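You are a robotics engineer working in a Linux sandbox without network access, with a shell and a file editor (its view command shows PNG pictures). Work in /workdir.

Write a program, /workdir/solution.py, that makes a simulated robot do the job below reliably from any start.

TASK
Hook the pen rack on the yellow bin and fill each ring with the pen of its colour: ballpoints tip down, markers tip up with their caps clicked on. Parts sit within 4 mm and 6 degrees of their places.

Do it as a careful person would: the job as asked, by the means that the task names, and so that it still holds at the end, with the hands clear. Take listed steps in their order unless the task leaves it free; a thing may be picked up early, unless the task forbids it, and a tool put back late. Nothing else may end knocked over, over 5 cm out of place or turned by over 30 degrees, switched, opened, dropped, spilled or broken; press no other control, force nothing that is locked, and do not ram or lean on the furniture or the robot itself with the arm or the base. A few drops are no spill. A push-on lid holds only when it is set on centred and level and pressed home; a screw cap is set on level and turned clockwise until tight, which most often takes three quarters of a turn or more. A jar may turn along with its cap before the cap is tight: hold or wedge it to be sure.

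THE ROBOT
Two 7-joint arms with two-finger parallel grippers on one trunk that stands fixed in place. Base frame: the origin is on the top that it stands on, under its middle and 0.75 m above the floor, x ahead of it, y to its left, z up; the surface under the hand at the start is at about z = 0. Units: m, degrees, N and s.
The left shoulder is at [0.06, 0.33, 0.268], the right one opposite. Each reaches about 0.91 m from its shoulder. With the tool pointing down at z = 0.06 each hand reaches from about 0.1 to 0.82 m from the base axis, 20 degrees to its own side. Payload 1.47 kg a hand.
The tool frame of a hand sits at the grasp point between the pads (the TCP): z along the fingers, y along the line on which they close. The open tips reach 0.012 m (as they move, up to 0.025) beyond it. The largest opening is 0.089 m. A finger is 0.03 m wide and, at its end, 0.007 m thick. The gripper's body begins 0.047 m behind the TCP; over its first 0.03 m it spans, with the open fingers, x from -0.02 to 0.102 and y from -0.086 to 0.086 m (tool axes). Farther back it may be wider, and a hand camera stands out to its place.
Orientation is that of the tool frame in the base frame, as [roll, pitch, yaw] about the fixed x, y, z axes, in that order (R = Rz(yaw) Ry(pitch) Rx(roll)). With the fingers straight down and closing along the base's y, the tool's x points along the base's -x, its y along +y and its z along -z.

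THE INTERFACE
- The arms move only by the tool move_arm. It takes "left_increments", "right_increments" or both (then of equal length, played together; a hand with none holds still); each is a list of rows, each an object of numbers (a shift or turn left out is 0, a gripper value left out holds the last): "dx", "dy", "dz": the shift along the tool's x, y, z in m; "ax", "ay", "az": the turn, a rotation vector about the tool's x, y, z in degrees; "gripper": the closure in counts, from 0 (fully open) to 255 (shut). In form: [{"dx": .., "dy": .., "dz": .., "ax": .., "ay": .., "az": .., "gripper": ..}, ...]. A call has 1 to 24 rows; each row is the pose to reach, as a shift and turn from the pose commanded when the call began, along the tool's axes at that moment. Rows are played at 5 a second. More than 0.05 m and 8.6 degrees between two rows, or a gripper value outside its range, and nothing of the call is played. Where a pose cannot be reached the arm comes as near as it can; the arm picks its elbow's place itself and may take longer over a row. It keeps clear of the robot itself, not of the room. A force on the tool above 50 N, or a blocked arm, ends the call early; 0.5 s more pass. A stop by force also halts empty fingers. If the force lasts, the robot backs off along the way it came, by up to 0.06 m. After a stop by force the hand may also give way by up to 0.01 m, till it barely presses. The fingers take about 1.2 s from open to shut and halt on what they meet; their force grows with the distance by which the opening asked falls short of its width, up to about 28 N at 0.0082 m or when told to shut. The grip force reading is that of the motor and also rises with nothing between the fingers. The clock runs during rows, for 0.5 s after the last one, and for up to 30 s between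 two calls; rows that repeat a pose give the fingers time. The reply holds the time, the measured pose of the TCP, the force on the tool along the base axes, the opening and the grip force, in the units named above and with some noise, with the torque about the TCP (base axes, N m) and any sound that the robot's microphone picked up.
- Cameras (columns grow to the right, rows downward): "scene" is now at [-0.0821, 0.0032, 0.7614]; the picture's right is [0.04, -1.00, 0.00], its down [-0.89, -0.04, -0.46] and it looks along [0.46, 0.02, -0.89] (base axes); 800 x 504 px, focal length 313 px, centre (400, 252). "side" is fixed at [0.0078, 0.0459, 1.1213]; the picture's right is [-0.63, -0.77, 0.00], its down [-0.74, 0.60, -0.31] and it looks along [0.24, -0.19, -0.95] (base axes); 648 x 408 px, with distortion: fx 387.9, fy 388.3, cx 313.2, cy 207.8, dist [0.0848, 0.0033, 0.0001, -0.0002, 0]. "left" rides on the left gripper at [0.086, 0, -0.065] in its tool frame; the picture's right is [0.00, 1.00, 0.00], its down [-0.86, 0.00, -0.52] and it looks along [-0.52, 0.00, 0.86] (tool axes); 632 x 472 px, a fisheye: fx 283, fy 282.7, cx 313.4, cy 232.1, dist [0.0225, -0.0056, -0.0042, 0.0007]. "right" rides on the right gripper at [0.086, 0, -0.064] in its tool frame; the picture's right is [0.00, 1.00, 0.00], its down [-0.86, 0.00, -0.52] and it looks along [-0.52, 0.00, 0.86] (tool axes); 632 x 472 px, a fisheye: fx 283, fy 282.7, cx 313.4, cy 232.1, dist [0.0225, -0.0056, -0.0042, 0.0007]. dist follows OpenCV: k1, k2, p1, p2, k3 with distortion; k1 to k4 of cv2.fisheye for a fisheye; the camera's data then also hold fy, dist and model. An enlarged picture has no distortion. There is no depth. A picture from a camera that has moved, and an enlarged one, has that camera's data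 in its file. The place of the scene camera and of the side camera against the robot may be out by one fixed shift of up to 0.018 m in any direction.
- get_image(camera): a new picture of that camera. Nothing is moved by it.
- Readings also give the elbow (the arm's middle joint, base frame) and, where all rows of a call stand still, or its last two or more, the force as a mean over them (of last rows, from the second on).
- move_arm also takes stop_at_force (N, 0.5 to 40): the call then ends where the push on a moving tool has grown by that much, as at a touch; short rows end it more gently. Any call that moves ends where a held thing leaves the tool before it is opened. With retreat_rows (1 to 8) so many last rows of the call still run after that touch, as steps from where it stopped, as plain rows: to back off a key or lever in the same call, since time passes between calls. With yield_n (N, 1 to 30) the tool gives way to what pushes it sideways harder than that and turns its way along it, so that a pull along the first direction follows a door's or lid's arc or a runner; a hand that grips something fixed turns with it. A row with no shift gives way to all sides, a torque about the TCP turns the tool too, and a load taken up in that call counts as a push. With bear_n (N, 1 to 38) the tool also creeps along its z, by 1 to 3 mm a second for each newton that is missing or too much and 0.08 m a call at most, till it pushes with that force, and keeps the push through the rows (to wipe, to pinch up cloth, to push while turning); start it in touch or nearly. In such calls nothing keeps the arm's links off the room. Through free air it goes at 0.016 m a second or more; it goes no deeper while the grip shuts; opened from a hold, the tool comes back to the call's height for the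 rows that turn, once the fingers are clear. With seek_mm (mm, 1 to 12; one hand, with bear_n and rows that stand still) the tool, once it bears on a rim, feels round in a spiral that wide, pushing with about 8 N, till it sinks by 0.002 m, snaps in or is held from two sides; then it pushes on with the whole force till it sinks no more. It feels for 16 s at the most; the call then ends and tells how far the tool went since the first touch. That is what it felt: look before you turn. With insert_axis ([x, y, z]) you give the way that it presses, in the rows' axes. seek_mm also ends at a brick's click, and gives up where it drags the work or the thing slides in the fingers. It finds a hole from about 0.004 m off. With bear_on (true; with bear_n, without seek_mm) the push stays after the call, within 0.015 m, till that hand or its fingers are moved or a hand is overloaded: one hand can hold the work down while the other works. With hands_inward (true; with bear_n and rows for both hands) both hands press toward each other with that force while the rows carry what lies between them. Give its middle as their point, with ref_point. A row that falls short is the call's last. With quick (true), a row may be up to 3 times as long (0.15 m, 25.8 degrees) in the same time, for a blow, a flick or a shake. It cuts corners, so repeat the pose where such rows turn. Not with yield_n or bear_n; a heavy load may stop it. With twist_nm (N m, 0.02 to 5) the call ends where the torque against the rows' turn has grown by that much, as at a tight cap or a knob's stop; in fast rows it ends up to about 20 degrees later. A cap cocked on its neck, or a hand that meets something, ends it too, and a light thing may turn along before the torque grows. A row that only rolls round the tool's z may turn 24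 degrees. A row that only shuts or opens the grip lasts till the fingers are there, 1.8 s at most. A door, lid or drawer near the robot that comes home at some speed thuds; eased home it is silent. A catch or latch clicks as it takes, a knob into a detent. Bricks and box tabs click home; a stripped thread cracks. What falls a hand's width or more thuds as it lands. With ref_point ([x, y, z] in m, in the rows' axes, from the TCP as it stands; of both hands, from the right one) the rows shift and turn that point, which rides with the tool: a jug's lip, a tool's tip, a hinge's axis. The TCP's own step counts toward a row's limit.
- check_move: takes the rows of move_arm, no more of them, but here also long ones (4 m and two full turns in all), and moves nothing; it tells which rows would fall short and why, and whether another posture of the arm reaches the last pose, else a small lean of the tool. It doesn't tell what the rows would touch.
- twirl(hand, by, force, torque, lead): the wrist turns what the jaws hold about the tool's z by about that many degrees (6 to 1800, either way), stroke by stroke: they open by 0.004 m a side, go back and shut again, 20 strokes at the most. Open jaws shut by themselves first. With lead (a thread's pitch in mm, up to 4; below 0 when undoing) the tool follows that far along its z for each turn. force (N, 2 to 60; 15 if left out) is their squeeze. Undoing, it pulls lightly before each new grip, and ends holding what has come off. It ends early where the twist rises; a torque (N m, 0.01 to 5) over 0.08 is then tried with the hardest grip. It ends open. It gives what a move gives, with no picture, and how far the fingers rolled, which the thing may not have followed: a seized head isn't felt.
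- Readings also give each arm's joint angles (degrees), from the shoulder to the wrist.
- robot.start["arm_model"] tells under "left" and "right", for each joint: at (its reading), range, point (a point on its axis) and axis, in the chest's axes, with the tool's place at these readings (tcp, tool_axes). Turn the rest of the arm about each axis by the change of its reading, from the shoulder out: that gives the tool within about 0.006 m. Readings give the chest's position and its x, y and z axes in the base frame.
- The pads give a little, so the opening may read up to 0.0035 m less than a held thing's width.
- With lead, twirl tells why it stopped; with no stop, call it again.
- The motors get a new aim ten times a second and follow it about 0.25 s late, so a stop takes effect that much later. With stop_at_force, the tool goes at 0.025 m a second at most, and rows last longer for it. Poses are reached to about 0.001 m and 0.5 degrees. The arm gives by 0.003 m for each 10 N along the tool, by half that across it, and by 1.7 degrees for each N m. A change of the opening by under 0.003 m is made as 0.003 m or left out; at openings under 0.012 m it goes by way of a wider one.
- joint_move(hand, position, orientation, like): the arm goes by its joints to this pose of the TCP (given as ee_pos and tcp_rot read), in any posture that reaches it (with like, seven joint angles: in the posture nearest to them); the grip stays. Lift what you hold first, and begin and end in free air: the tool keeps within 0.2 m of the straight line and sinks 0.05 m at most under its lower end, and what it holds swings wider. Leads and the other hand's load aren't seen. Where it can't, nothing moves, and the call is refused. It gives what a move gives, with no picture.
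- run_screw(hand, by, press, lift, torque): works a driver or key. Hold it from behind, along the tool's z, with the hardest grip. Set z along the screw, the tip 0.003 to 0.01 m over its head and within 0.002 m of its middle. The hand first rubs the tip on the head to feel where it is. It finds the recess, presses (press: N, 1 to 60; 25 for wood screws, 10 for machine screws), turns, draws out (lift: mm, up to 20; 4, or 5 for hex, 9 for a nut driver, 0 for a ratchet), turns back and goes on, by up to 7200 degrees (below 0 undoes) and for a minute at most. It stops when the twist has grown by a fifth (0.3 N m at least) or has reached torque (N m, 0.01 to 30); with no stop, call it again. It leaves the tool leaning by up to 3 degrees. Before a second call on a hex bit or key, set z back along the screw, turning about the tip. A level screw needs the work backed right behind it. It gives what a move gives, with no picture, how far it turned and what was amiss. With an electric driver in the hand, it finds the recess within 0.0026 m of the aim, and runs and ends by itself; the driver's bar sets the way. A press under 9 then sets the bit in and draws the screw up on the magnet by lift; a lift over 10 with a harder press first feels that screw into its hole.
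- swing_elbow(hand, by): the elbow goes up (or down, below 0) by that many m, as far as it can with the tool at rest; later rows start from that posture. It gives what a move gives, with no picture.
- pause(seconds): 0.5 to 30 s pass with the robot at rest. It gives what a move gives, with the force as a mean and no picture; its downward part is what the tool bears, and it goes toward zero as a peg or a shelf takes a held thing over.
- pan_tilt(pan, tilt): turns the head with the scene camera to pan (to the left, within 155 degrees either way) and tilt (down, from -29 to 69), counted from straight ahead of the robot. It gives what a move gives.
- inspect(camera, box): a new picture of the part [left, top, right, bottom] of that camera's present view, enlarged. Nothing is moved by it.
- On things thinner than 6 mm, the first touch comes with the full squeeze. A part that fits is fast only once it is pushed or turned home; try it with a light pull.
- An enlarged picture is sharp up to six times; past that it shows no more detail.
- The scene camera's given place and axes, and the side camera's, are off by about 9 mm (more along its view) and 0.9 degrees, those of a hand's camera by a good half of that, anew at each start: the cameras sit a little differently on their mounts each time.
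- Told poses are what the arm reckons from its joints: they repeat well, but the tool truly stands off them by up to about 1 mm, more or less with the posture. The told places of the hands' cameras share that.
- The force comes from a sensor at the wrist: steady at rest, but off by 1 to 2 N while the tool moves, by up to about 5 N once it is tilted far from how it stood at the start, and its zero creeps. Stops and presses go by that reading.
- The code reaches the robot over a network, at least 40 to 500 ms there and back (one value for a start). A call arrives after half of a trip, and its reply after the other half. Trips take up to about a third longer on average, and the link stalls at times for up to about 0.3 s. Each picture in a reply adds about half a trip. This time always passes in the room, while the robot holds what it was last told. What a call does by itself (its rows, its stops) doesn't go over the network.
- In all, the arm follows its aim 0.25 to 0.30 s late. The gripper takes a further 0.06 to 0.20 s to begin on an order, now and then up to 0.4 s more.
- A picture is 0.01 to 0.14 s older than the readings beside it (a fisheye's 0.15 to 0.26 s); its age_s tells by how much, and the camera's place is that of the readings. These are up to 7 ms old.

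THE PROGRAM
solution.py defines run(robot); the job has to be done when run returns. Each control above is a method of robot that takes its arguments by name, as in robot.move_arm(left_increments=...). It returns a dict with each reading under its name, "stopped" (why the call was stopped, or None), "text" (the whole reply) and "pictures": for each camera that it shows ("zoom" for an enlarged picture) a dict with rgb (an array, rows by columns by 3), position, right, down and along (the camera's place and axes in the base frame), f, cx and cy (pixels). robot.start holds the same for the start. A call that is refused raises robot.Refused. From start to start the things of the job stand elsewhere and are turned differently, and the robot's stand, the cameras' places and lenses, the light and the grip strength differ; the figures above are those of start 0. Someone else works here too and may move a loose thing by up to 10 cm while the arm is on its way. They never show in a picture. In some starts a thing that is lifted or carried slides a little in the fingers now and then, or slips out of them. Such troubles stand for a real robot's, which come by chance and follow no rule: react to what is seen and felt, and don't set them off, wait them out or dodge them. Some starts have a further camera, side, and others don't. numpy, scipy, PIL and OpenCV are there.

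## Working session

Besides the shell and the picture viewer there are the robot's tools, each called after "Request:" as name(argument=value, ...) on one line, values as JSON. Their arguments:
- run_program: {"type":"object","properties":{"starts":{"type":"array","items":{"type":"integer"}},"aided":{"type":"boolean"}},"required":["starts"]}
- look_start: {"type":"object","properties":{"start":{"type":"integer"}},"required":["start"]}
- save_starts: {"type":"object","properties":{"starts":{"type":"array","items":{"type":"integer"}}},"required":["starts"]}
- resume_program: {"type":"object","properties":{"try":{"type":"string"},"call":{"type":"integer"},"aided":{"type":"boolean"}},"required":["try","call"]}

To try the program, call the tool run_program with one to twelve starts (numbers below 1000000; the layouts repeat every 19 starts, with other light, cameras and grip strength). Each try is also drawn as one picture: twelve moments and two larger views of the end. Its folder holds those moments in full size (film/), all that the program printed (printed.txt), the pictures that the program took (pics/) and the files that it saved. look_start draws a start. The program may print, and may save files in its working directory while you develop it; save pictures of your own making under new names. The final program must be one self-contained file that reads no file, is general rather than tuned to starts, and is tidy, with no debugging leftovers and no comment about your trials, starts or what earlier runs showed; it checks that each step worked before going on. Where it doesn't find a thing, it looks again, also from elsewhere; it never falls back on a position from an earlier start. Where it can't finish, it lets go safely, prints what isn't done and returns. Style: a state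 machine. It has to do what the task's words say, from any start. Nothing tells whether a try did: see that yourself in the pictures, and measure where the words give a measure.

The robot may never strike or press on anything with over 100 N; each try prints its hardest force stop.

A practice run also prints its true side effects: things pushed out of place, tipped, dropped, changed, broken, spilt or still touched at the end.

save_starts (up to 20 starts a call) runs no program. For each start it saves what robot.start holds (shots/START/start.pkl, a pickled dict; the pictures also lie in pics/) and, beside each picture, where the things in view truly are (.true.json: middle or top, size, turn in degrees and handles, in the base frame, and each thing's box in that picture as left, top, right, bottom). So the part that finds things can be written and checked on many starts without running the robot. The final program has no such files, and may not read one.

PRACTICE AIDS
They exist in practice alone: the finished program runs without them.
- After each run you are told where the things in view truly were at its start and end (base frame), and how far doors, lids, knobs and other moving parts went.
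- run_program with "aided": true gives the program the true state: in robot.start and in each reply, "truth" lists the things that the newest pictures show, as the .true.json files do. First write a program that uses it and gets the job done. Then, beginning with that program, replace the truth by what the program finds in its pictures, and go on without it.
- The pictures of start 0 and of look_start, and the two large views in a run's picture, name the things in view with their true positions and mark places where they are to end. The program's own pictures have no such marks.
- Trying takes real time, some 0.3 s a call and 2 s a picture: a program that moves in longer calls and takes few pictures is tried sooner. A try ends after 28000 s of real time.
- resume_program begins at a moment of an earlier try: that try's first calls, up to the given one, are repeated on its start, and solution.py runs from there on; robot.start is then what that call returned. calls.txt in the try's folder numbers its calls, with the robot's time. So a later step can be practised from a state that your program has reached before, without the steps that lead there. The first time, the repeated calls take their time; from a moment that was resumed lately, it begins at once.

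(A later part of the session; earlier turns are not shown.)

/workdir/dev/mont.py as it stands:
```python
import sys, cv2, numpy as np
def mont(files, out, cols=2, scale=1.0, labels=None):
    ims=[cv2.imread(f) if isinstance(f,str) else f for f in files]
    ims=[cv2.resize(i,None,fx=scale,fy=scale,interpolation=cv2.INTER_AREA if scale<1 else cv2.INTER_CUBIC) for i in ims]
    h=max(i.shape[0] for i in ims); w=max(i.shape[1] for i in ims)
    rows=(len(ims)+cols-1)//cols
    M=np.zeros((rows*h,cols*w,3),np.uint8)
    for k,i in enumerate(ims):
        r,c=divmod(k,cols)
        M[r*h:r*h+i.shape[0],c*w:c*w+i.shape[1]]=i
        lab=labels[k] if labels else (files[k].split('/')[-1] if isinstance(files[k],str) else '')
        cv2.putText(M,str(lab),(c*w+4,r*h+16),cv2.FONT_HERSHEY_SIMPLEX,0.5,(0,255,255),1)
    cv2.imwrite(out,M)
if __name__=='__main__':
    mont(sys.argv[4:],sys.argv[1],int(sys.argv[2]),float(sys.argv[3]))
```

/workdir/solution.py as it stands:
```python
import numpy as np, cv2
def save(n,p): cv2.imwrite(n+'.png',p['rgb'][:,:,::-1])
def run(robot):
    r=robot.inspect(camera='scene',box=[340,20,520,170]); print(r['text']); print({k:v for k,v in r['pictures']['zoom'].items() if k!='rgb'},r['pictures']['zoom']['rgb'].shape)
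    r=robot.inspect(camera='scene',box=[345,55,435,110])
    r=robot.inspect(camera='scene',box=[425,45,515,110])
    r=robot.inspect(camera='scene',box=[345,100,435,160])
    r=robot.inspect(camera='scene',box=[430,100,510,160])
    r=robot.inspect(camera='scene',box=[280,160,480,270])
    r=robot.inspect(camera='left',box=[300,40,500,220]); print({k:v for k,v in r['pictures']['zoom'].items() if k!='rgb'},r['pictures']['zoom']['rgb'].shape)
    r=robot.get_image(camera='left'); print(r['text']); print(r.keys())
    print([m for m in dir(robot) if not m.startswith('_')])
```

View /workdir/dev/m.png

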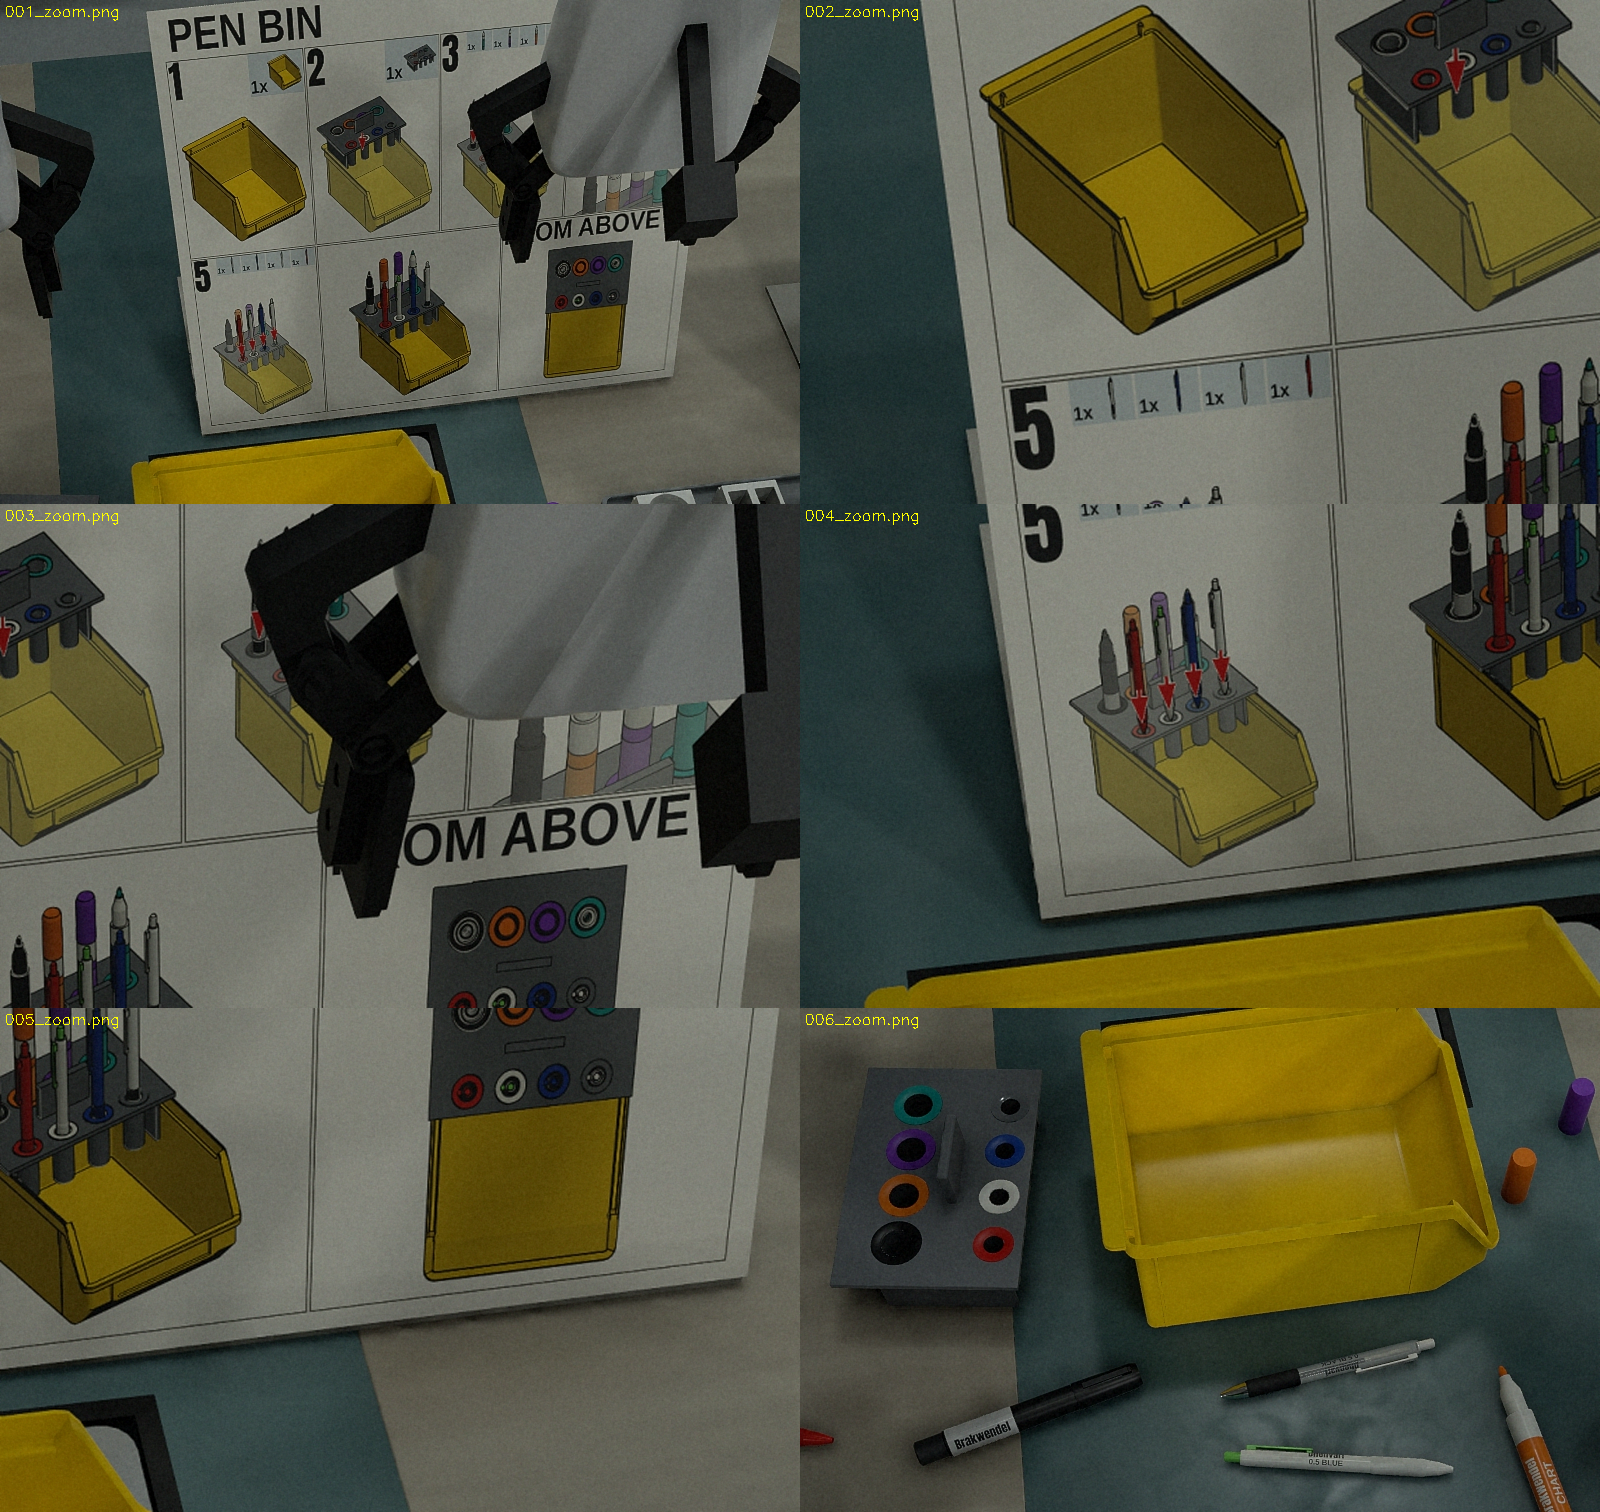

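View /workdir/runs/003_start18/film.png

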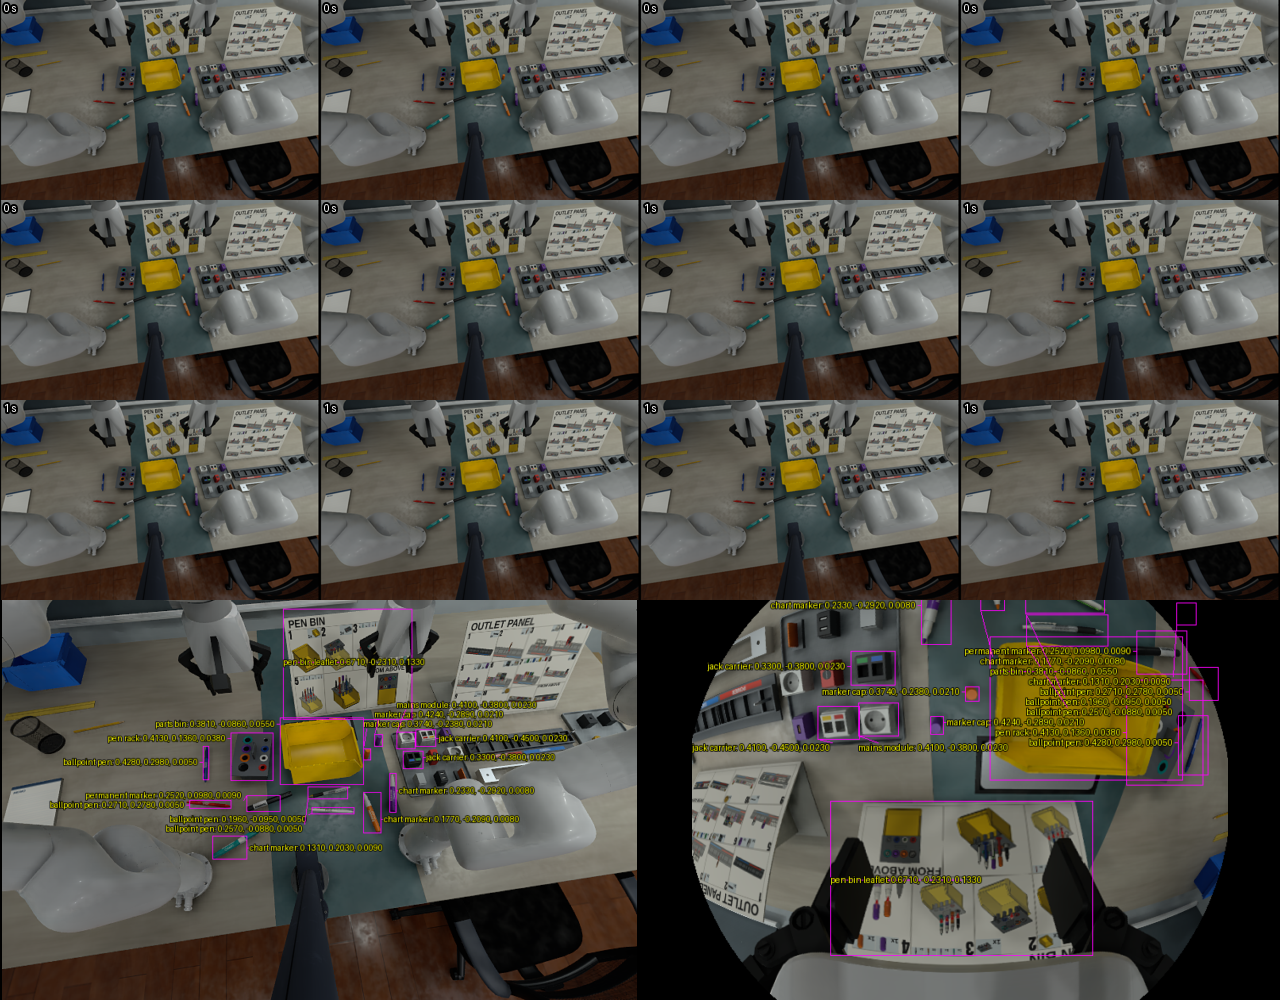

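```bash
cd /workdir; mkdir -p src exp; cat > exp/lib0.py <<'E'
import math, pickle, time
import numpy as np, cv2
from scipy.spatial.transform import Rotation as Rot
def unit(v): v=np.asarray(v,float); return v/np.linalg.norm(v)
def pose(R,p):
    T=np.eye(4); T[:3,:3]=R; T[:3,3]=p; return T
def down(yaw_deg):
    "tool down, camera side (+x) pointing to yaw"
    a=math.radians(yaw_deg); x=np.array([math.cos(a),math.sin(a),0]); z=np.array([0,0,-1.]); return np.column_stack([x,np.cross(z,x),z])
def ry(d): return Rot.from_euler('y',d,degrees=True).as_matrix()
CAMP=np.array([0.086,0,-0.065])
def view(target,dist,az,el,roll180=False):
    "camera at dist from target, seen from azimuth az, elevation el; camera side of tool outwards/up"
    a,e=math.radians(az),math.radians(el)
    u=np.array([math.cos(a)*math.cos(e),math.sin(a)*math.cos(e),math.sin(e)])
    along=-u; right=np.array([-math.sin(a),math.cos(a),0]); 
    if roll180: right=-right
    dn=np.cross(along,right)
    Rc=np.column_stack([right,dn,along]); Rtc=np.column_stack([[0,1,0],[-0.855,0,-0.5186],[-0.5186,0,0.855]])
    R=Rc@Rtc.T; R=Rot.from_matrix(R).as_matrix()
    return pose(R,np.asarray(target)+dist*u-R@CAMP)
class B:
    def __init__(s,robot):
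        s.r=robot; s.last=robot.start; s.cmd={h:s.meas(h) for h in('left','right')}; s.log=[]
    def meas(s,h): return pose(Rot.from_euler('xyz',s.last[h+'_tcp_rot'],degrees=True).as_matrix(),s.last[h+'_ee_pos'])
    def rows(s,h,T,step=0.04,ang=8,grip=None):
        C=s.cmd[h]; D=np.linalg.inv(C)@T; rv=Rot.from_matrix(D[:3,:3]).as_rotvec(degrees=True)
        n=max(1,math.ceil(np.linalg.norm(D[:3,3])/step),math.ceil(np.linalg.norm(rv)/ang))
        return [dict(zip(('dx','dy','dz','ax','ay','az'),map(float,np.r_[D[:3,3],rv]*k/n)),**({} if grip is None else {'gripper':grip})) for k in range(1,n+1)]
    def go(s,h,T,step=0.04,ang=8,grip=None,hold=0,**kw):
        while True:
            rows=s.rows(h,T,step,ang,grip); part=rows[:22]
            s.last=s.r.move_arm(**{h+'_increments':part+[part[-1]]*hold},**kw)
            l=part[-1]; s.cmd[h]=s.cmd[h]@pose(Rot.from_rotvec([l['ax'],l['ay'],l['az']],degrees=True).as_matrix(),[l['dx'],l['dy'],l['dz']])
            if s.last['stopped'] or np.linalg.norm(s.meas(h)[:3,3]-s.cmd[h][:3,3])>0.01:
                print('STOP',s.last['text']); s.cmd[h]=s.meas(h); break
            if len(rows)<=22: break
        return s.last
    def jm(s,h,T,like=None):
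        kw={} if like is None else {'like':[float(x) for x in like]}
        try:
            s.last=s.r.joint_move(hand=h,position=[float(x) for x in T[:3,3]],orientation=[float(x) for x in Rot.from_matrix(T[:3,:3]).as_euler('xyz',degrees=True)],**kw)
        except s.r.Refused as e:
            print('REFUSED',e); return None
        s.cmd[h]=T.copy(); return s.last
    def grip(s,h,g): return s.go(h,s.cmd[h],grip=g)
    def snap(s,h,tag,boxes=()):
        r=s.r.get_image(camera=h); out=[r['pictures'][h]]
        for b in boxes: out.append(s.r.inspect(camera=h,box=list(b))['pictures']['zoom'])
        s.log.append(dict(tag=tag,hand=h,T=s.meas(h) if h in s.cmd else None,pics=out,truth=r.get('truth'),read={k:v for k,v in s.last.items() if k not in('pictures','truth')}))
        return out
    def dump(s): pickle.dump(s.log,open('log.pkl','wb'))
E
cat exp/lib0.py - > solution.py <<'E'
def run(robot):
    b=B(robot); t0=time.time()
    rack=np.array([0.487,0.139,0.04]); Z=[(166,86,466,386)]
    r=b.go('left',view(rack,0.26,180,80)); print(r['text']); print(r.keys(), time.time()-t0)
    b.snap('left','rack top',Z)
    r=b.jm('left',view(rack,0.28,90,45)); print(r and r['text'])
    b.snap('left','rack side45',Z)
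    r=b.go('left',view(rack,0.3,98,27)); print(r and r['text'])
    b.snap('left','rack side27',Z)
    r=b.go('left',view(rack,0.3,140,35))
    b.snap('left','rack diag',Z)
    r=b.go('left',view(rack,0.3,188,35))
    b.snap('left','rack end',Z)
    print(time.time()-t0)
    b.dump()
E
```

```text
(no output)
```

Request:
run_program(starts=[1], aided=true)

```text
start 1: the program ran to its end; ended at 17 s after 16 calls; force stops 0; side effects: none; picture: runs/004_start1/film.png
truly, at the start (base frame, m): pen rack middle [0.487, 0.139, 0.038], turned 98.0 degrees; permanent marker middle [0.251, 0.098, 0.009], turned 14.0 degrees; chart marker middle [0.178, -0.211, 0.008], turned 169.0 degrees; chart marker middle [0.189, -0.29, 0.008], turned 167.0 degrees; chart marker middle [0.191, 0.273, 0.009], turned -83.0 degrees; ballpoint pen middle [0.27, 0.278, 0.005], turned 161.0 degrees; ballpoint pen middle [0.186, -0.023, 0.005], turned -173.0 degrees; ballpoint pen middle [0.486, 0.3, 0.005], turned -76.0 degrees; ballpoint pen middle [0.25, -0.075, 0.005], turned -1.0 degrees; marker cap middle [0.455, -0.3, 0.021], turned -125.0 degrees; marker cap middle [0.313, -0.261, 0.021], turned -43.0 degrees; parts bin middle [0.381, -0.086, 0.055], turned -89.0 degrees; marker cap middle [0.264, 0.045, 0.01], turned 14.0 degrees; clear pen button middle [0.249, -0.145, 0.005], slid to -0.0 (shut 0.0, open 0.005); jack carrier middle [0.33, -0.38, 0.023], turned -90.0 degrees; marker cap middle [0.198, 0.219, 0.009], turned -83.0 degrees
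truly, at the end (base frame, m): pen rack middle [0.487, 0.139, 0.038], turned 98.0 degrees; permanent marker middle [0.251, 0.098, 0.009], turned 14.0 degrees; chart marker middle [0.178, -0.211, 0.008], turned 169.0 degrees; chart marker middle [0.189, -0.29, 0.008], turned 167.0 degrees; chart marker middle [0.191, 0.273, 0.009], turned -83.0 degrees; ballpoint pen middle [0.27, 0.278, 0.005], turned 161.0 degrees; ballpoint pen middle [0.186, -0.023, 0.005], turned -173.0 degrees; ballpoint pen middle [0.486, 0.3, 0.005], turned -76.0 degrees; ballpoint pen middle [0.25, -0.075, 0.005], turned -1.0 degrees; marker cap middle [0.455, -0.3, 0.021], turned -125.0 degrees; marker cap middle [0.313, -0.261, 0.021], turned -43.0 degrees; blue pen button middle [0.418, 0.282, 0.005], slid to -0.0 (shut 0.0, open 0.005); marker cap middle [0.198, 0.219, 0.009], turned -83.0 degrees; marker cap middle [0.264, 0.045, 0.01], turned 14.0 degrees; white pen button middle [0.177, 0.047, 0.005], slid to -0.0 (shut 0.0, open 0.005); parts bin middle [0.381, -0.086, 0.055], turned -89.0 degrees
truly, parts that move: clear pen button slides from 0 (shut) to 5 (open) mm: -0 at the start, -0 to -0 on the way, -0 at the end; red pen button slides from 0 (shut) to 5 (open) mm: -0 at the start, -0 to -0 on the way, -0 at the end; white pen button slides from 0 (shut) to 5 (open) mm: -0 at the start, -0 to -0 on the way, -0 at the end; cable box lid turns from 0 (shut) to 105 (open) degrees: -0 at the start, -0 to -0 on the way, -0 at the end; blue pen button slides from 0 (shut) to 5 (open) mm: -0 at the start, -0 to -0 on the way, -0 at the end
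-152.6]
left_elbow: [0.18, 0.5539, 0.4239]
right_ee_pos: [0.3385, -0.197, 0.3428]
right_tcp_rot: [180.0, 0.0, -180.0]
right_contact_force: [-0.2, 0.0, -0.1]
right_moment: [0.0, -0.03, -0.01]
right_gripper_width: 0.0888
right_grip_force: 0.1
right_joint angles: [62.4, -37.9, -25.4, 127.4, -15.3, 87.7, -137.5]
right_elbow: [0.0139, -0.4669, 0.528]
left joints allow a turn about the tool's z of: [80.0, -340.0]
chest position: [-0.0001, 0.0001, 0.2681]
chest axes: [[1.0, 0.0001, 0.0], [-0.0001, 1.0, -0.0001], [0.0, 0.0001, 1.0]]
head pan, tilt: [7.1, 61.6]
STOP time: 15.3
left_ee_pos: [0.3593, 0.2685, 0.1178]
left_tcp_rot: [172.1, -87.4, -37.6]
left_contact_force: [0.4, 0.2, 0.4]
left_moment: [-0.09, -0.14, -0.11]
left_gripper_width: 0.0888
left_grip_force: 0.1
left_joint angles: [49.5, 51.7, -71.9, 174.4, 119.7, 136.5, -167.5]
left_elbow: [0.2541, 0.1799, 0.437]
left hand out of reach, approached as far as the arm can: row 6 (row 6: the arm would meet the robot's body; short by 0.019 m and 6.0 degrees)
right_ee_pos: [0.3384, -0.1972, 0.3429]
right_tcp_rot: [180.0, 0.0, -180.0]
right_contact_force: [0.0, 0.1, -0.1]
right_moment: [-0.02, 0.01, 0.0]
right_gripper_width: 0.0888
right_grip_force: 0.1
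right_joint angles: [62.4, -37.9, -25.4, 127.4, -15.3, 87.7, -137.5]
right_elbow: [0.0139, -0.4669, 0.528]
left joints allow a turn about the tool's z of: [10.0, -350.0]
chest position: [-0.0002, 0.0001, 0.2681]
chest axes: [[1.0, 0.0001, 0.0], [-0.0001, 1.0, 0.0], [0.0, 0.0, 1.0]]
head pan, tilt: [7.1, 61.6]
STOP time: 16.3
left_ee_pos: [0.3595, 0.2688, 0.1176]
left_tcp_rot: [172.8, -87.4, -38.3]
left_contact_force: [0.3, 0.4, -0.1]
left_moment: [-0.14, -0.18, -0.13]
left_gripper_width: 0.0888
left_grip_force: 0.1
left_joint angles: [49.4, 51.9, -71.9, 174.3, 119.5, 136.5, -167.5]
left_elbow: [0.254, 0.1799, 0.436]
left hand out of reach, approached as far as the arm can: row 1 (row 1: the arm would meet the robot's body; short by 0.024 m and 8.0 degrees)
right_ee_pos: [0.3384, -0.1972, 0.3428]
right_tcp_rot: [180.0, 0.0, -180.0]
right_contact_force: [-0.2, -0.2, 0.0]
right_moment: [0.03, -0.03, 0.0]
right_gripper_width: 0.0888
right_grip_force: 0.0
right_joint angles: [62.4, -37.9, -25.4, 127.4, -15.3, 87.7, -137.5]
right_elbow: [0.0139, -0.4669, 0.528]
left joints allow a turn about the tool's z of: [10.0, -350.0]
chest position: [-0.0001, 0.0001, 0.2681]
chest axes: [[1.0, 0.0, 0.0], [0.0, 1.0, 0.0], [0.0, 0.0, 1.0]]
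head pan, tilt: [7.1, 61.6]
29.853671550750732
```

```bash
cd /workdir; ls runs/*/ | tail -20
```

```text
runs/002_start1/:
pics

runs/003_start18/:
calls.txt
film
film.png
pics
printed.txt
solution.py

runs/004_start1/:
calls.txt
film
film.png
log.pkl
pics
printed.txt
solution.py
```

```bash
cd /workdir; ls runs/004_start1/pics runs/004_start1/film; cat runs/004_start1/calls.txt; head -50 runs/004_start1/printed.txt; python3 dev/mont.py dev/m.png 3 0.9 runs/004_start1/pics/*zoom*.png
```

```text
runs/004_start1/film:
00_0s.png
01_0s.png
02_5s.png
03_5s.png
04_5s.png
05_10s.png
06_10s.png
07_15s.png
08_15s.png
09_15s.png
10_17s.png
11_17s.png

runs/004_start1/pics:
000_left.json
000_left.png
000_right.json
000_right.png
000_scene.json
000_scene.png
000_side.json
000_side.png
004_left.json
004_left.png
005_zoom.json
005_zoom.png
008_left.json
008_left.png
009_zoom.json
009_zoom.png
011_left.json
011_left.png
012_zoom.json
012_zoom.png
015_left.json
015_left.png
016_zoom.json
016_zoom.png
018_left.json
018_left.png
019_zoom.json
019_zoom.png
1 5.0 s move_arm
2 5.9 s move_arm
3 5.9 s get_image
4 6.0 s inspect
5 10.1 s joint_move
6 10.2 s get_image
7 10.2 s inspect
8 11.6 s move_arm
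9 11.7 s get_image
10 11.8 s inspect
11 15.3 s move_arm
12 15.4 s get_image
13 15.5 s inspect
14 16.3 s move_arm
15 16.4 s get_image
16 16.5 s inspect
time: 5.9
left_ee_pos: [0.4201, 0.1392, 0.1906]
left_tcp_rot: [-180.0, -41.3, 0.0]
left_contact_force: [0.1, -0.1, -0.2]
left_moment: [-0.05, -0.09, 0.0]
left_gripper_width: 0.0888
left_grip_force: 0.1
left_joint angles: [-14.9, -38.5, 59.2, 163.3, 25.5, 8.1, 22.7]
left_elbow: [-0.0841, 0.245, 0.514]
right_ee_pos: [0.3385, -0.1971, 0.3429]
right_tcp_rot: [180.0, 0.0, -180.0]
right_contact_force: [-0.1, 0.0, 0.1]
right_moment: [0.01, -0.02, 0.0]
right_gripper_width: 0.0888
right_grip_force: 0.1
right_joint angles: [62.4, -37.9, -25.4, 127.4, -15.3, 87.7, -137.5]
right_elbow: [0.0139, -0.4669, 0.528]
left joints allow a turn about the tool's z of: [260.0, -180.0]
chest position: [-0.0001, 0.0001, 0.2681]
chest axes: [[1.0, 0.0, 0.0], [0.0, 1.0, 0.0], [0.0, 0.0, 1.0]]
head pan, tilt: [7.1, 61.6]
dict_keys(['stopped', 'text', 'time', 'left_ee_pos', 'left_tcp_rot', 'left_contact_force', 'left_moment', 'left_gripper_width', 'left_grip_force', 'left_joint angles', 'left_elbow', 'right_ee_pos', 'right_tcp_rot', 'right_contact_force', 'right_moment', 'right_gripper_width', 'right_grip_force', 'right_joint angles', 'right_elbow', "left joints allow a turn about the tool's z of", 'chest position', 'chest axes', 'head pan, tilt', 'truth', 'pictures']) 4.845030307769775
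time: 10.1
left_ee_pos: [0.4867, 0.2945, 0.1391]
left_tcp_rot: [-179.5, -76.3, -90.3]
left_contact_force: [0.4, 0.0, -0.1]
left_moment: [-0.1, -0.1, -0.09]
left_gripper_width: 0.0888
left_grip_force: 0.0
left_joint angles: [-61.9, 33.2, 39.6, 121.6, 48.2, 77.6, -142.1]
left_elbow: [0.1809, 0.486, 0.491]
right_ee_pos: [0.3385, -0.1971, 0.3429]
right_tcp_rot: [180.0, 0.0, -180.0]
right_contact_force: [-0.1, 0.0, -0.1]
right_moment: [0.0, -0.02, 0.0]
right_gripper_width: 0.0888
right_grip_force: 0.1
right_joint angles: [62.4, -37.9, -25.4, 127.4, -15.3, 87.7, -137.5]
right_elbow: [0.0139, -0.4669, 0.528]
chest position: [-0.0001, 0.0001, 0.2681]
chest axes: [[1.0, 0.0, 0.0], [0.0, 1.0, 0.0], [0.0, 0.0, 1.0]]
head pan, tilt: [7.1, 61.6]
time: 11.6
left_ee_pos: [0.4594, 0.3325, 0.0952]
left_tcp_rot: [0.0, -85.6, 98.0]
left_contact_force: [0.3, -0.2, -0.5]
left_moment: [-0.17, -0.16, -0.11]
left_gripper_width: 0.0888
left_grip_force: 0.1
left_joint angles: [-68.5, 49.8, 34.0, 120.3, 49.2, 84.1, -152.6]
```

View /workdir/dev/m.png

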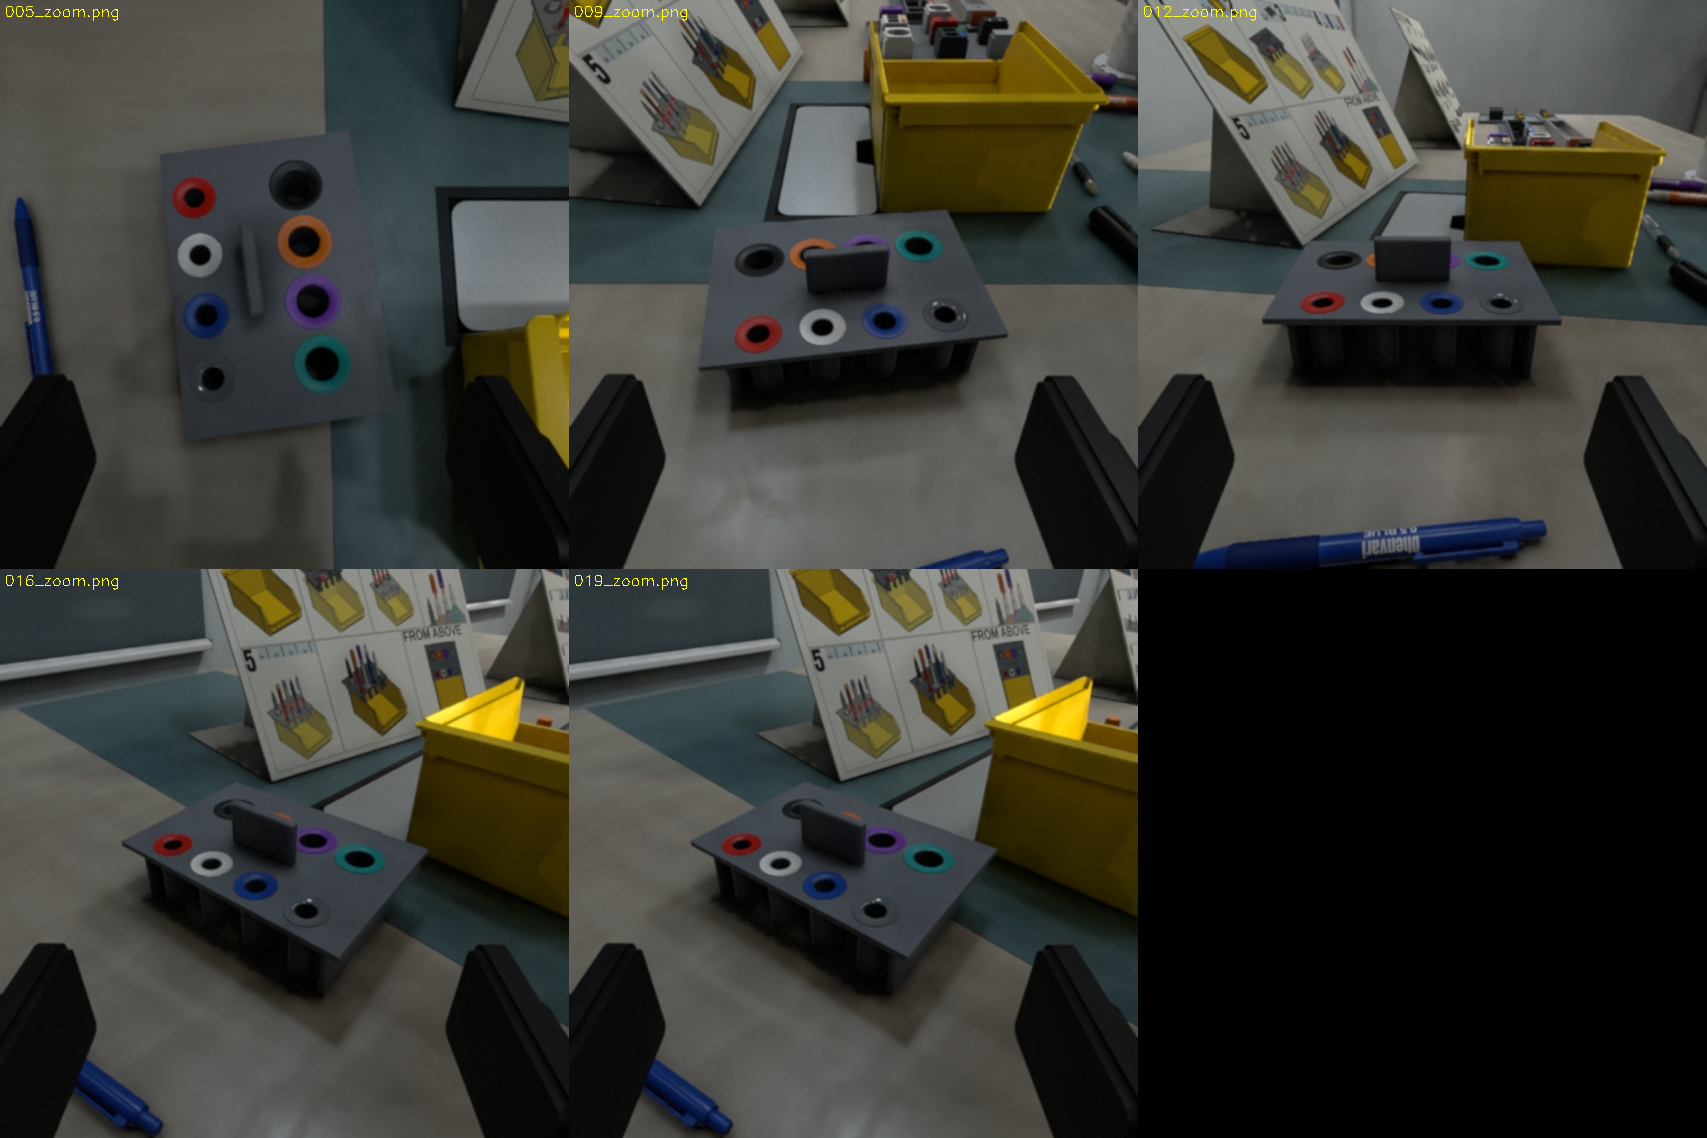

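```bash
cd /workdir; cat > dev/cam.py <<'E'
import numpy as np, cv2, pickle
def proj(p,X):
    X=np.asarray(X,float); R=np.array([p['right'],p['down'],p['along']]); c=(X-p['position'])@R.T
    x,y,z=c[...,0],c[...,1],c[...,2]
    if p.get('model')=='fisheye':
        r=np.hypot(x,y)+1e-12; th=np.arctan2(r,z); k=p['dist']; t2=th*th
        d=th*(1+t2*(k[0]+t2*(k[1]+t2*(k[2]+t2*k[3]))))
        return np.stack([p['f']*d*x/r+p['cx'],p['fy']*d*y/r+p['cy']],-1)
    z=np.maximum(z,1e-4)
    return np.stack([p['f']*x/z+p['cx'],p['f']*y/z+p['cy']],-1)
def ray(p,uv):
    uv=np.asarray(uv,float); x=(uv[...,0]-p['cx'])/p['f']; y=(uv[...,1]-p['cy'])/p.get('fy',p['f'])
    if p.get('model')=='fisheye':
        d=np.hypot(x,y)+1e-12; th=d.copy(); k=p['dist']
        for _ in range(8):
            t2=th*th; th=d/(1+t2*(k[0]+t2*(k[1]+t2*(k[2]+t2*k[3]))))
        c=np.stack([np.sin(th)*x/d,np.sin(th)*y/d,np.cos(th)],-1)
    else:
        c=np.stack([x,y,np.ones_like(x)],-1); c/=np.linalg.norm(c,axis=-1,keepdims=True)
    return c@np.array([p['right'],p['down'],p['along']])
def onz(p,uv,z):
    d=ray(p,uv); return p['position']+d*((z-p['position'][2])/d[...,2])[...,None]
def rect(p,o,ex,ey,w,h,res,gain=1.0,grid=0.01):
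    "plane through o; image x along ex, image y along ey"
    u=(np.arange(w)-w/2)*res; v=(np.arange(h)-h/2)*res
    X=np.asarray(o)+u[None,:,None]*np.asarray(ex)+v[:,None,None]*np.asarray(ey)
    m=proj(p,X).astype(np.float32); im=cv2.remap(p['rgb'],m[...,0],m[...,1],cv2.INTER_CUBIC)[:,:,::-1]
    im=(255*np.clip(im/255.*gain,0,1)**0.7).astype(np.uint8).copy()
    if grid:
        n=int(max(w,h)*res/2/grid)+1
        for i in range(-n,n+1):
            for j in range(-n,n+1):
                cv2.circle(im,(int(round(w/2+i*grid/res)),int(round(h/2+j*grid/res))),2 if (i%5==0 and j%5==0) else 1,(0,255,0) if i or j else (0,0,255),-1)
    return im
def bright(rgb,gain=1.3,g=0.7): return (255*np.clip(rgb[:,:,::-1]/255.*gain,0,1)**g).astype(np.uint8).copy()
E
cat exp/lib0.py - > solution.py <<'E'
def run(robot):
    b=B(robot); t0=time.time()
    rack=np.array([0.487,0.139,0.04]); Z=[(166,86,466,386)]
    binc=np.array([0.381,-0.086,0.055])
    b.go('right',pose(down(180),[0.35,-0.45,0.33]))
    b.go('left',pose(down(180),[0.40,-0.03,0.24])); b.snap('left','bin top',[(150,0,480,300),(230,0,400,150),(230,100,400,250)])
    b.go('left',pose(down(180),[0.45,-0.03,0.20])); b.snap('left','bin top2',[(150,0,480,300),(230,100,400,250)])
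    b.go('left',pose(down(188),[0.47,0.139,0.24])); b.snap('left','rack top',[(216,40,416,240)])
    b.go('left',pose(down(188),[0.487,0.139,0.14]),grip=150); b.snap('left','rack top near',[(150,30,480,330)])
    b.go('left',pose(down(188),[0.487,0.139,0.083]),step=0.02,stop_at_force=5); print(b.last['text'])
    b.grip('left',255); print(b.last['text'])
    b.snap('left','rack held',[(100,30,530,400)])
    b.go('left',pose(down(188),[0.487,0.139,0.30]))
    b.go('left',pose(down(180),[0.40,0.05,0.36]))
    print(b.last['text'])
    c=np.array([0.40,0.05,0.31])
    b.jm('right',view(c,0.25,-90,20)); print(b.last['text'])
    b.snap('right','rack from side',[(166,86,466,386)])
    b.go('left',pose(Rot.from_euler('x',-45,degrees=True).as_matrix()@down(180),[0.40,0.07,0.35]))
    b.snap('right','rack tilt',[(166,86,466,386)])
    b.go('left',pose(down(180),[0.40,0.05,0.36]))
    b.go('left',pose(down(270),[0.40,0.05,0.36]))
    b.snap('right','rack end',[(166,86,466,386)])
    b.go('left',pose(Rot.from_euler('x',-25,degrees=True).as_matrix()@down(270),[0.40,0.05,0.36]))
    b.snap('right','rack end tilt',[(166,86,466,386)])
    b.go('left',pose(down(180),[0.40,0.05,0.36]))
    b.go('left',pose(down(90),[0.40,0.05,0.36]))
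    b.snap('right','rack end2',[(166,86,466,386)])
    b.go('right',view([0.381,-0.02,0.1],0.27,-90,40))
    b.snap('right','bin from front',[(166,86,466,386)])
    print(time.time()-t0)
    b.dump()
E
python3 - <<'E'
import sys; sys.path.insert(0,'dev')
from cam import *
L=pickle.load(open('runs/004_start1/log.pkl','rb'))
a=np.radians(98); ex=np.array([np.cos(a),np.sin(a),0]); ey=np.array([np.sin(a),-np.cos(a),0])
ims=[rect(l['pics'][1],[0.487,0.139,0.054],ex,ey,600,800,0.00025,1.5) for l in L[:2]]
cv2.imwrite('dev/m.png',np.hstack(ims))
E
```

```text
(no output)
```

View /workdir/dev/m.png

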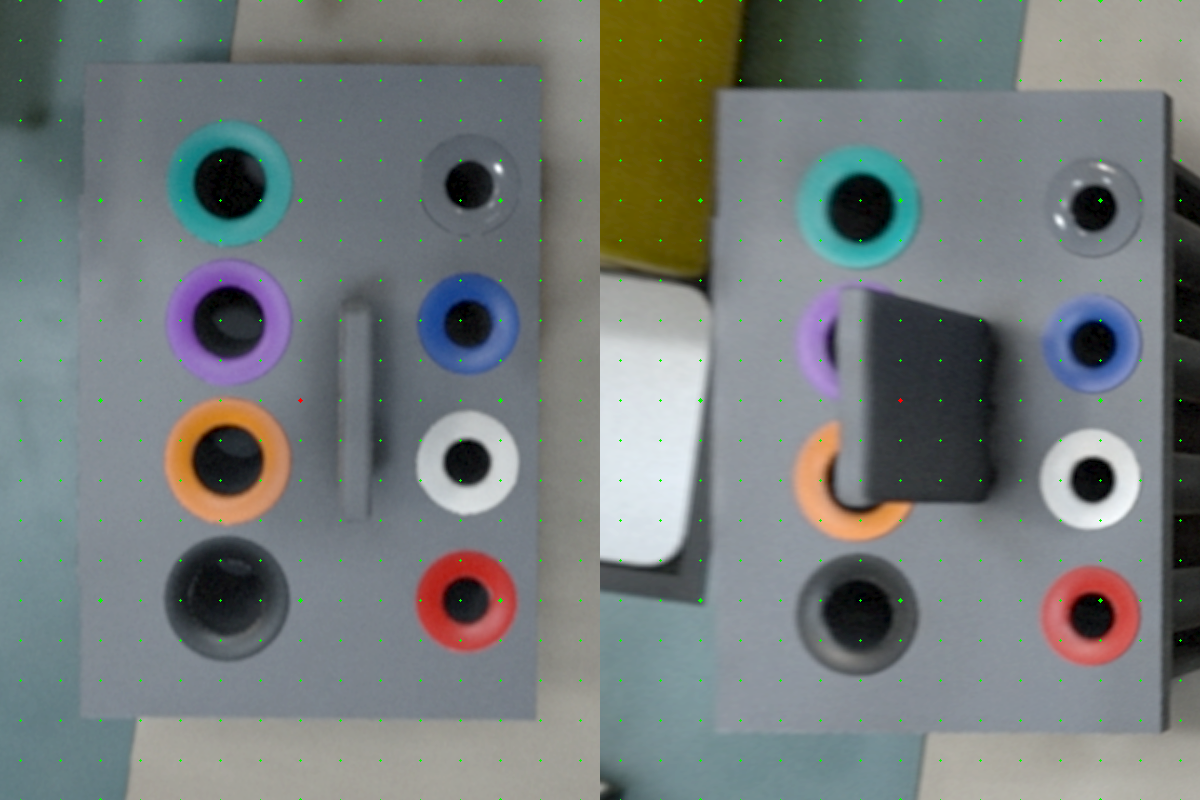

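Request:
run_program(starts=[1], aided=true)

```text
start 1: the program ran to its end; ended at 41 s after 42 calls; force stops 0; side effects: pen rack is still touched; picture: runs/005_start1/film.png
truly, at the start (base frame, m): pen rack middle [0.487, 0.139, 0.038], turned 98.0 degrees; permanent marker middle [0.251, 0.098, 0.009], turned 14.0 degrees; chart marker middle [0.178, -0.211, 0.008], turned 169.0 degrees; chart marker middle [0.189, -0.29, 0.008], turned 167.0 degrees; chart marker middle [0.191, 0.273, 0.009], turned -83.0 degrees; ballpoint pen middle [0.27, 0.278, 0.005], turned 161.0 degrees; ballpoint pen middle [0.186, -0.023, 0.005], turned -173.0 degrees; ballpoint pen middle [0.486, 0.3, 0.005], turned -76.0 degrees; ballpoint pen middle [0.25, -0.075, 0.005], turned -1.0 degrees; marker cap middle [0.455, -0.3, 0.021], turned -125.0 degrees; marker cap middle [0.313, -0.261, 0.021], turned -43.0 degrees; parts bin middle [0.381, -0.086, 0.055], turned -89.0 degrees; marker cap middle [0.264, 0.045, 0.01], turned 14.0 degrees; clear pen button middle [0.249, -0.145, 0.005], slid to -0.0 (shut 0.0, open 0.005); jack carrier middle [0.33, -0.38, 0.023], turned -90.0 degrees; marker cap middle [0.198, 0.219, 0.009], turned -83.0 degrees
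truly, at the end (base frame, m): pen rack middle [0.389, 0.051, 0.317], turned 0.0 degrees; permanent marker middle [0.251, 0.098, 0.009], turned 14.0 degrees; chart marker middle [0.178, -0.211, 0.008], turned 169.0 degrees; chart marker middle [0.189, -0.29, 0.008], turned 167.0 degrees; chart marker middle [0.191, 0.273, 0.009], turned -83.0 degrees; ballpoint pen middle [0.27, 0.278, 0.005], turned 161.0 degrees; ballpoint pen middle [0.186, -0.023, 0.005], turned -173.0 degrees; ballpoint pen middle [0.486, 0.3, 0.005], turned -76.0 degrees; ballpoint pen middle [0.25, -0.075, 0.005], turned -1.0 degrees; marker cap middle [0.455, -0.3, 0.021], turned -125.0 degrees; marker cap middle [0.313, -0.261, 0.021], turned -43.0 degrees; parts bin middle [0.381, -0.086, 0.055], turned -89.0 degrees; cable box lid middle [0.506, -0.1, -0.001], turned to -0.0 degrees (shut 0.0, open 105.0); mains module middle [0.41, -0.38, 0.023], turned -90.0 degrees; jack carrier middle [0.33, -0.38, 0.023], turned -90.0 degrees; blank module middle [0.25, -0.38, 0.023], turned -90.0 degrees
truly, parts that move: clear pen button slides from 0 (shut) to 5 (open) mm: -0 at the start, -0 to -0 on the way, -0 at the end; cable box lid turns from 0 (shut) to 105 (open) degrees: -0 at the start, -0 to -0 on the way, -0 at the end; blue pen button slides from 0 (shut) to 5 (open) mm: -0 at the start, -0 to -0 on the way, -0 at the end; red pen button slides from 0 (shut) to 5 (open) mm: -0 at the start, -0 to -0 on the way, -0 at the end
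, 1.0, 0.0], [0.0, 0.0, 1.0]]
head pan, tilt: [7.1, 61.6]
time: 16.4
left_ee_pos: [0.4871, 0.1389, 0.0829]
left_tcp_rot: [180.0, 0.0, -172.1]
left_contact_force: [0.3, 0.2, -0.1]
left_mean force: [0.3, 0.34, 0.19]
left_moment: [-0.02, 0.04, 0.0]
left_gripper_width: 0.0067
left_grip_force: 25.5
left_joint angles: [42.0, 12.8, -18.1, 127.9, 6.1, 40.0, -152.5]
left_elbow: [0.1549, 0.2659, 0.5431]
right_ee_pos: [0.3493, -0.4499, 0.3299]
right_tcp_rot: [180.0, 0.0, -180.0]
right_contact_force: [-0.3, 0.3, 0.2]
right_mean force: [-0.16, 0.21, 0.12]
right_moment: [-0.04, -0.05, 0.0]
right_gripper_width: 0.0888
right_grip_force: 0.1
right_joint angles: [50.0, -55.3, -43.4, 126.8, -34.8, 97.9, -163.8]
right_elbow: [-0.0531, -0.521, 0.4661]
left joints allow a turn about the tool's z of: [20.0, -360.0]
chest position: [-0.0001, 0.0001, 0.2681]
chest axes: [[1.0, 0.0, 0.0], [0.0, 1.0, 0.0], [0.0, 0.0, 1.0]]
head pan, tilt: [7.1, 61.6]
time: 19.8
left_ee_pos: [0.4, 0.0492, 0.3603]
left_tcp_rot: [179.9, 0.2, -179.9]
left_contact_force: [0.4, 0.0, -1.2]
left_moment: [0.0, 0.06, -0.01]
left_gripper_width: 0.0067
left_grip_force: 25.7
left_joint angles: [47.8, -7.2, -7.5, 103.0, -1.1, 84.0, -139.5]
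left_elbow: [0.0751, 0.323, 0.565]
right_ee_pos: [0.3493, -0.4499, 0.3299]
right_tcp_rot: [180.0, 0.0, -180.0]
right_contact_force: [-0.2, 0.3, 0.1]
right_moment: [-0.05, -0.04, 0.0]
right_gripper_width: 0.0888
right_grip_force: 0.0
right_joint angles: [50.0, -55.3, -43.4, 126.7, -34.8, 97.9, -163.8]
right_elbow: [-0.0531, -0.521, 0.4661]
left joints allow a turn about the tool's z of: [30.0, -310.0]
chest position: [-0.0001, 0.0001, 0.2681]
chest axes: [[1.0, 0.0, 0.0], [0.0, 1.0, 0.0], [0.0, 0.0, 1.0]]
head pan, tilt: [7.1, 61.6]
time: 23.1
left_ee_pos: [0.4001, 0.0492, 0.3599]
left_tcp_rot: [-180.0, 0.2, -179.9]
left_contact_force: [0.5, 0.1, -1.2]
left_moment: [0.0, 0.07, -0.01]
left_gripper_width: 0.0067
left_grip_force: 25.7
left_joint angles: [47.8, -7.2, -7.6, 103.1, -1.1, 83.9, -139.5]
left_elbow: [0.0749, 0.3241, 0.5651]
right_ee_pos: [0.3999, -0.1046, 0.3238]
right_tcp_rot: [0.6, -78.8, -90.5]
right_contact_force: [-0.4, -2.9, 0.6]
right_moment: [-0.19, 0.03, -0.09]
right_gripper_width: 0.0888
right_grip_force: 0.0
right_joint angles: [4.0, -4.5, -9.4, 147.9, 91.8, 101.7, -142.8]
right_elbow: [0.0891, -0.337, 0.5641]
chest position: [-0.0001, 0.0001, 0.2681]
chest axes: [[1.0, 0.0, 0.0], [0.0, 1.0, 0.0], [0.0, 0.0, 1.0]]
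head pan, tilt: [7.1, 61.6]
73.12210130691528
```

```bash
cd /workdir; python3 - <<'E'
import sys; sys.path.insert(0,'dev')
from cam import *
from mont import mont
L=pickle.load(open('runs/005_start1/log.pkl','rb'))
print([l['tag'] for l in L])
S=L[5:]
mont([bright(l['pics'][1]['rgb'],1.6,0.6) for l in S],'dev/m.png',3,1,labels=[l['tag'] for l in S])
mont([bright(L[0]['pics'][1]['rgb']),bright(L[1]['pics'][1]['rgb']),bright(L[1]['pics'][2]['rgb']),bright(L[3]['pics'][1]['rgb']),bright(L[4]['pics'][0]['rgb']),bright(L[4]['pics'][1]['rgb'])],'dev/m2.png',3,1)
E
```

```text
['bin top', 'bin top2', 'rack top', 'rack top near', 'rack held', 'rack from side', 'rack tilt', 'rack end', 'rack end tilt', 'rack end2', 'bin from front']
```

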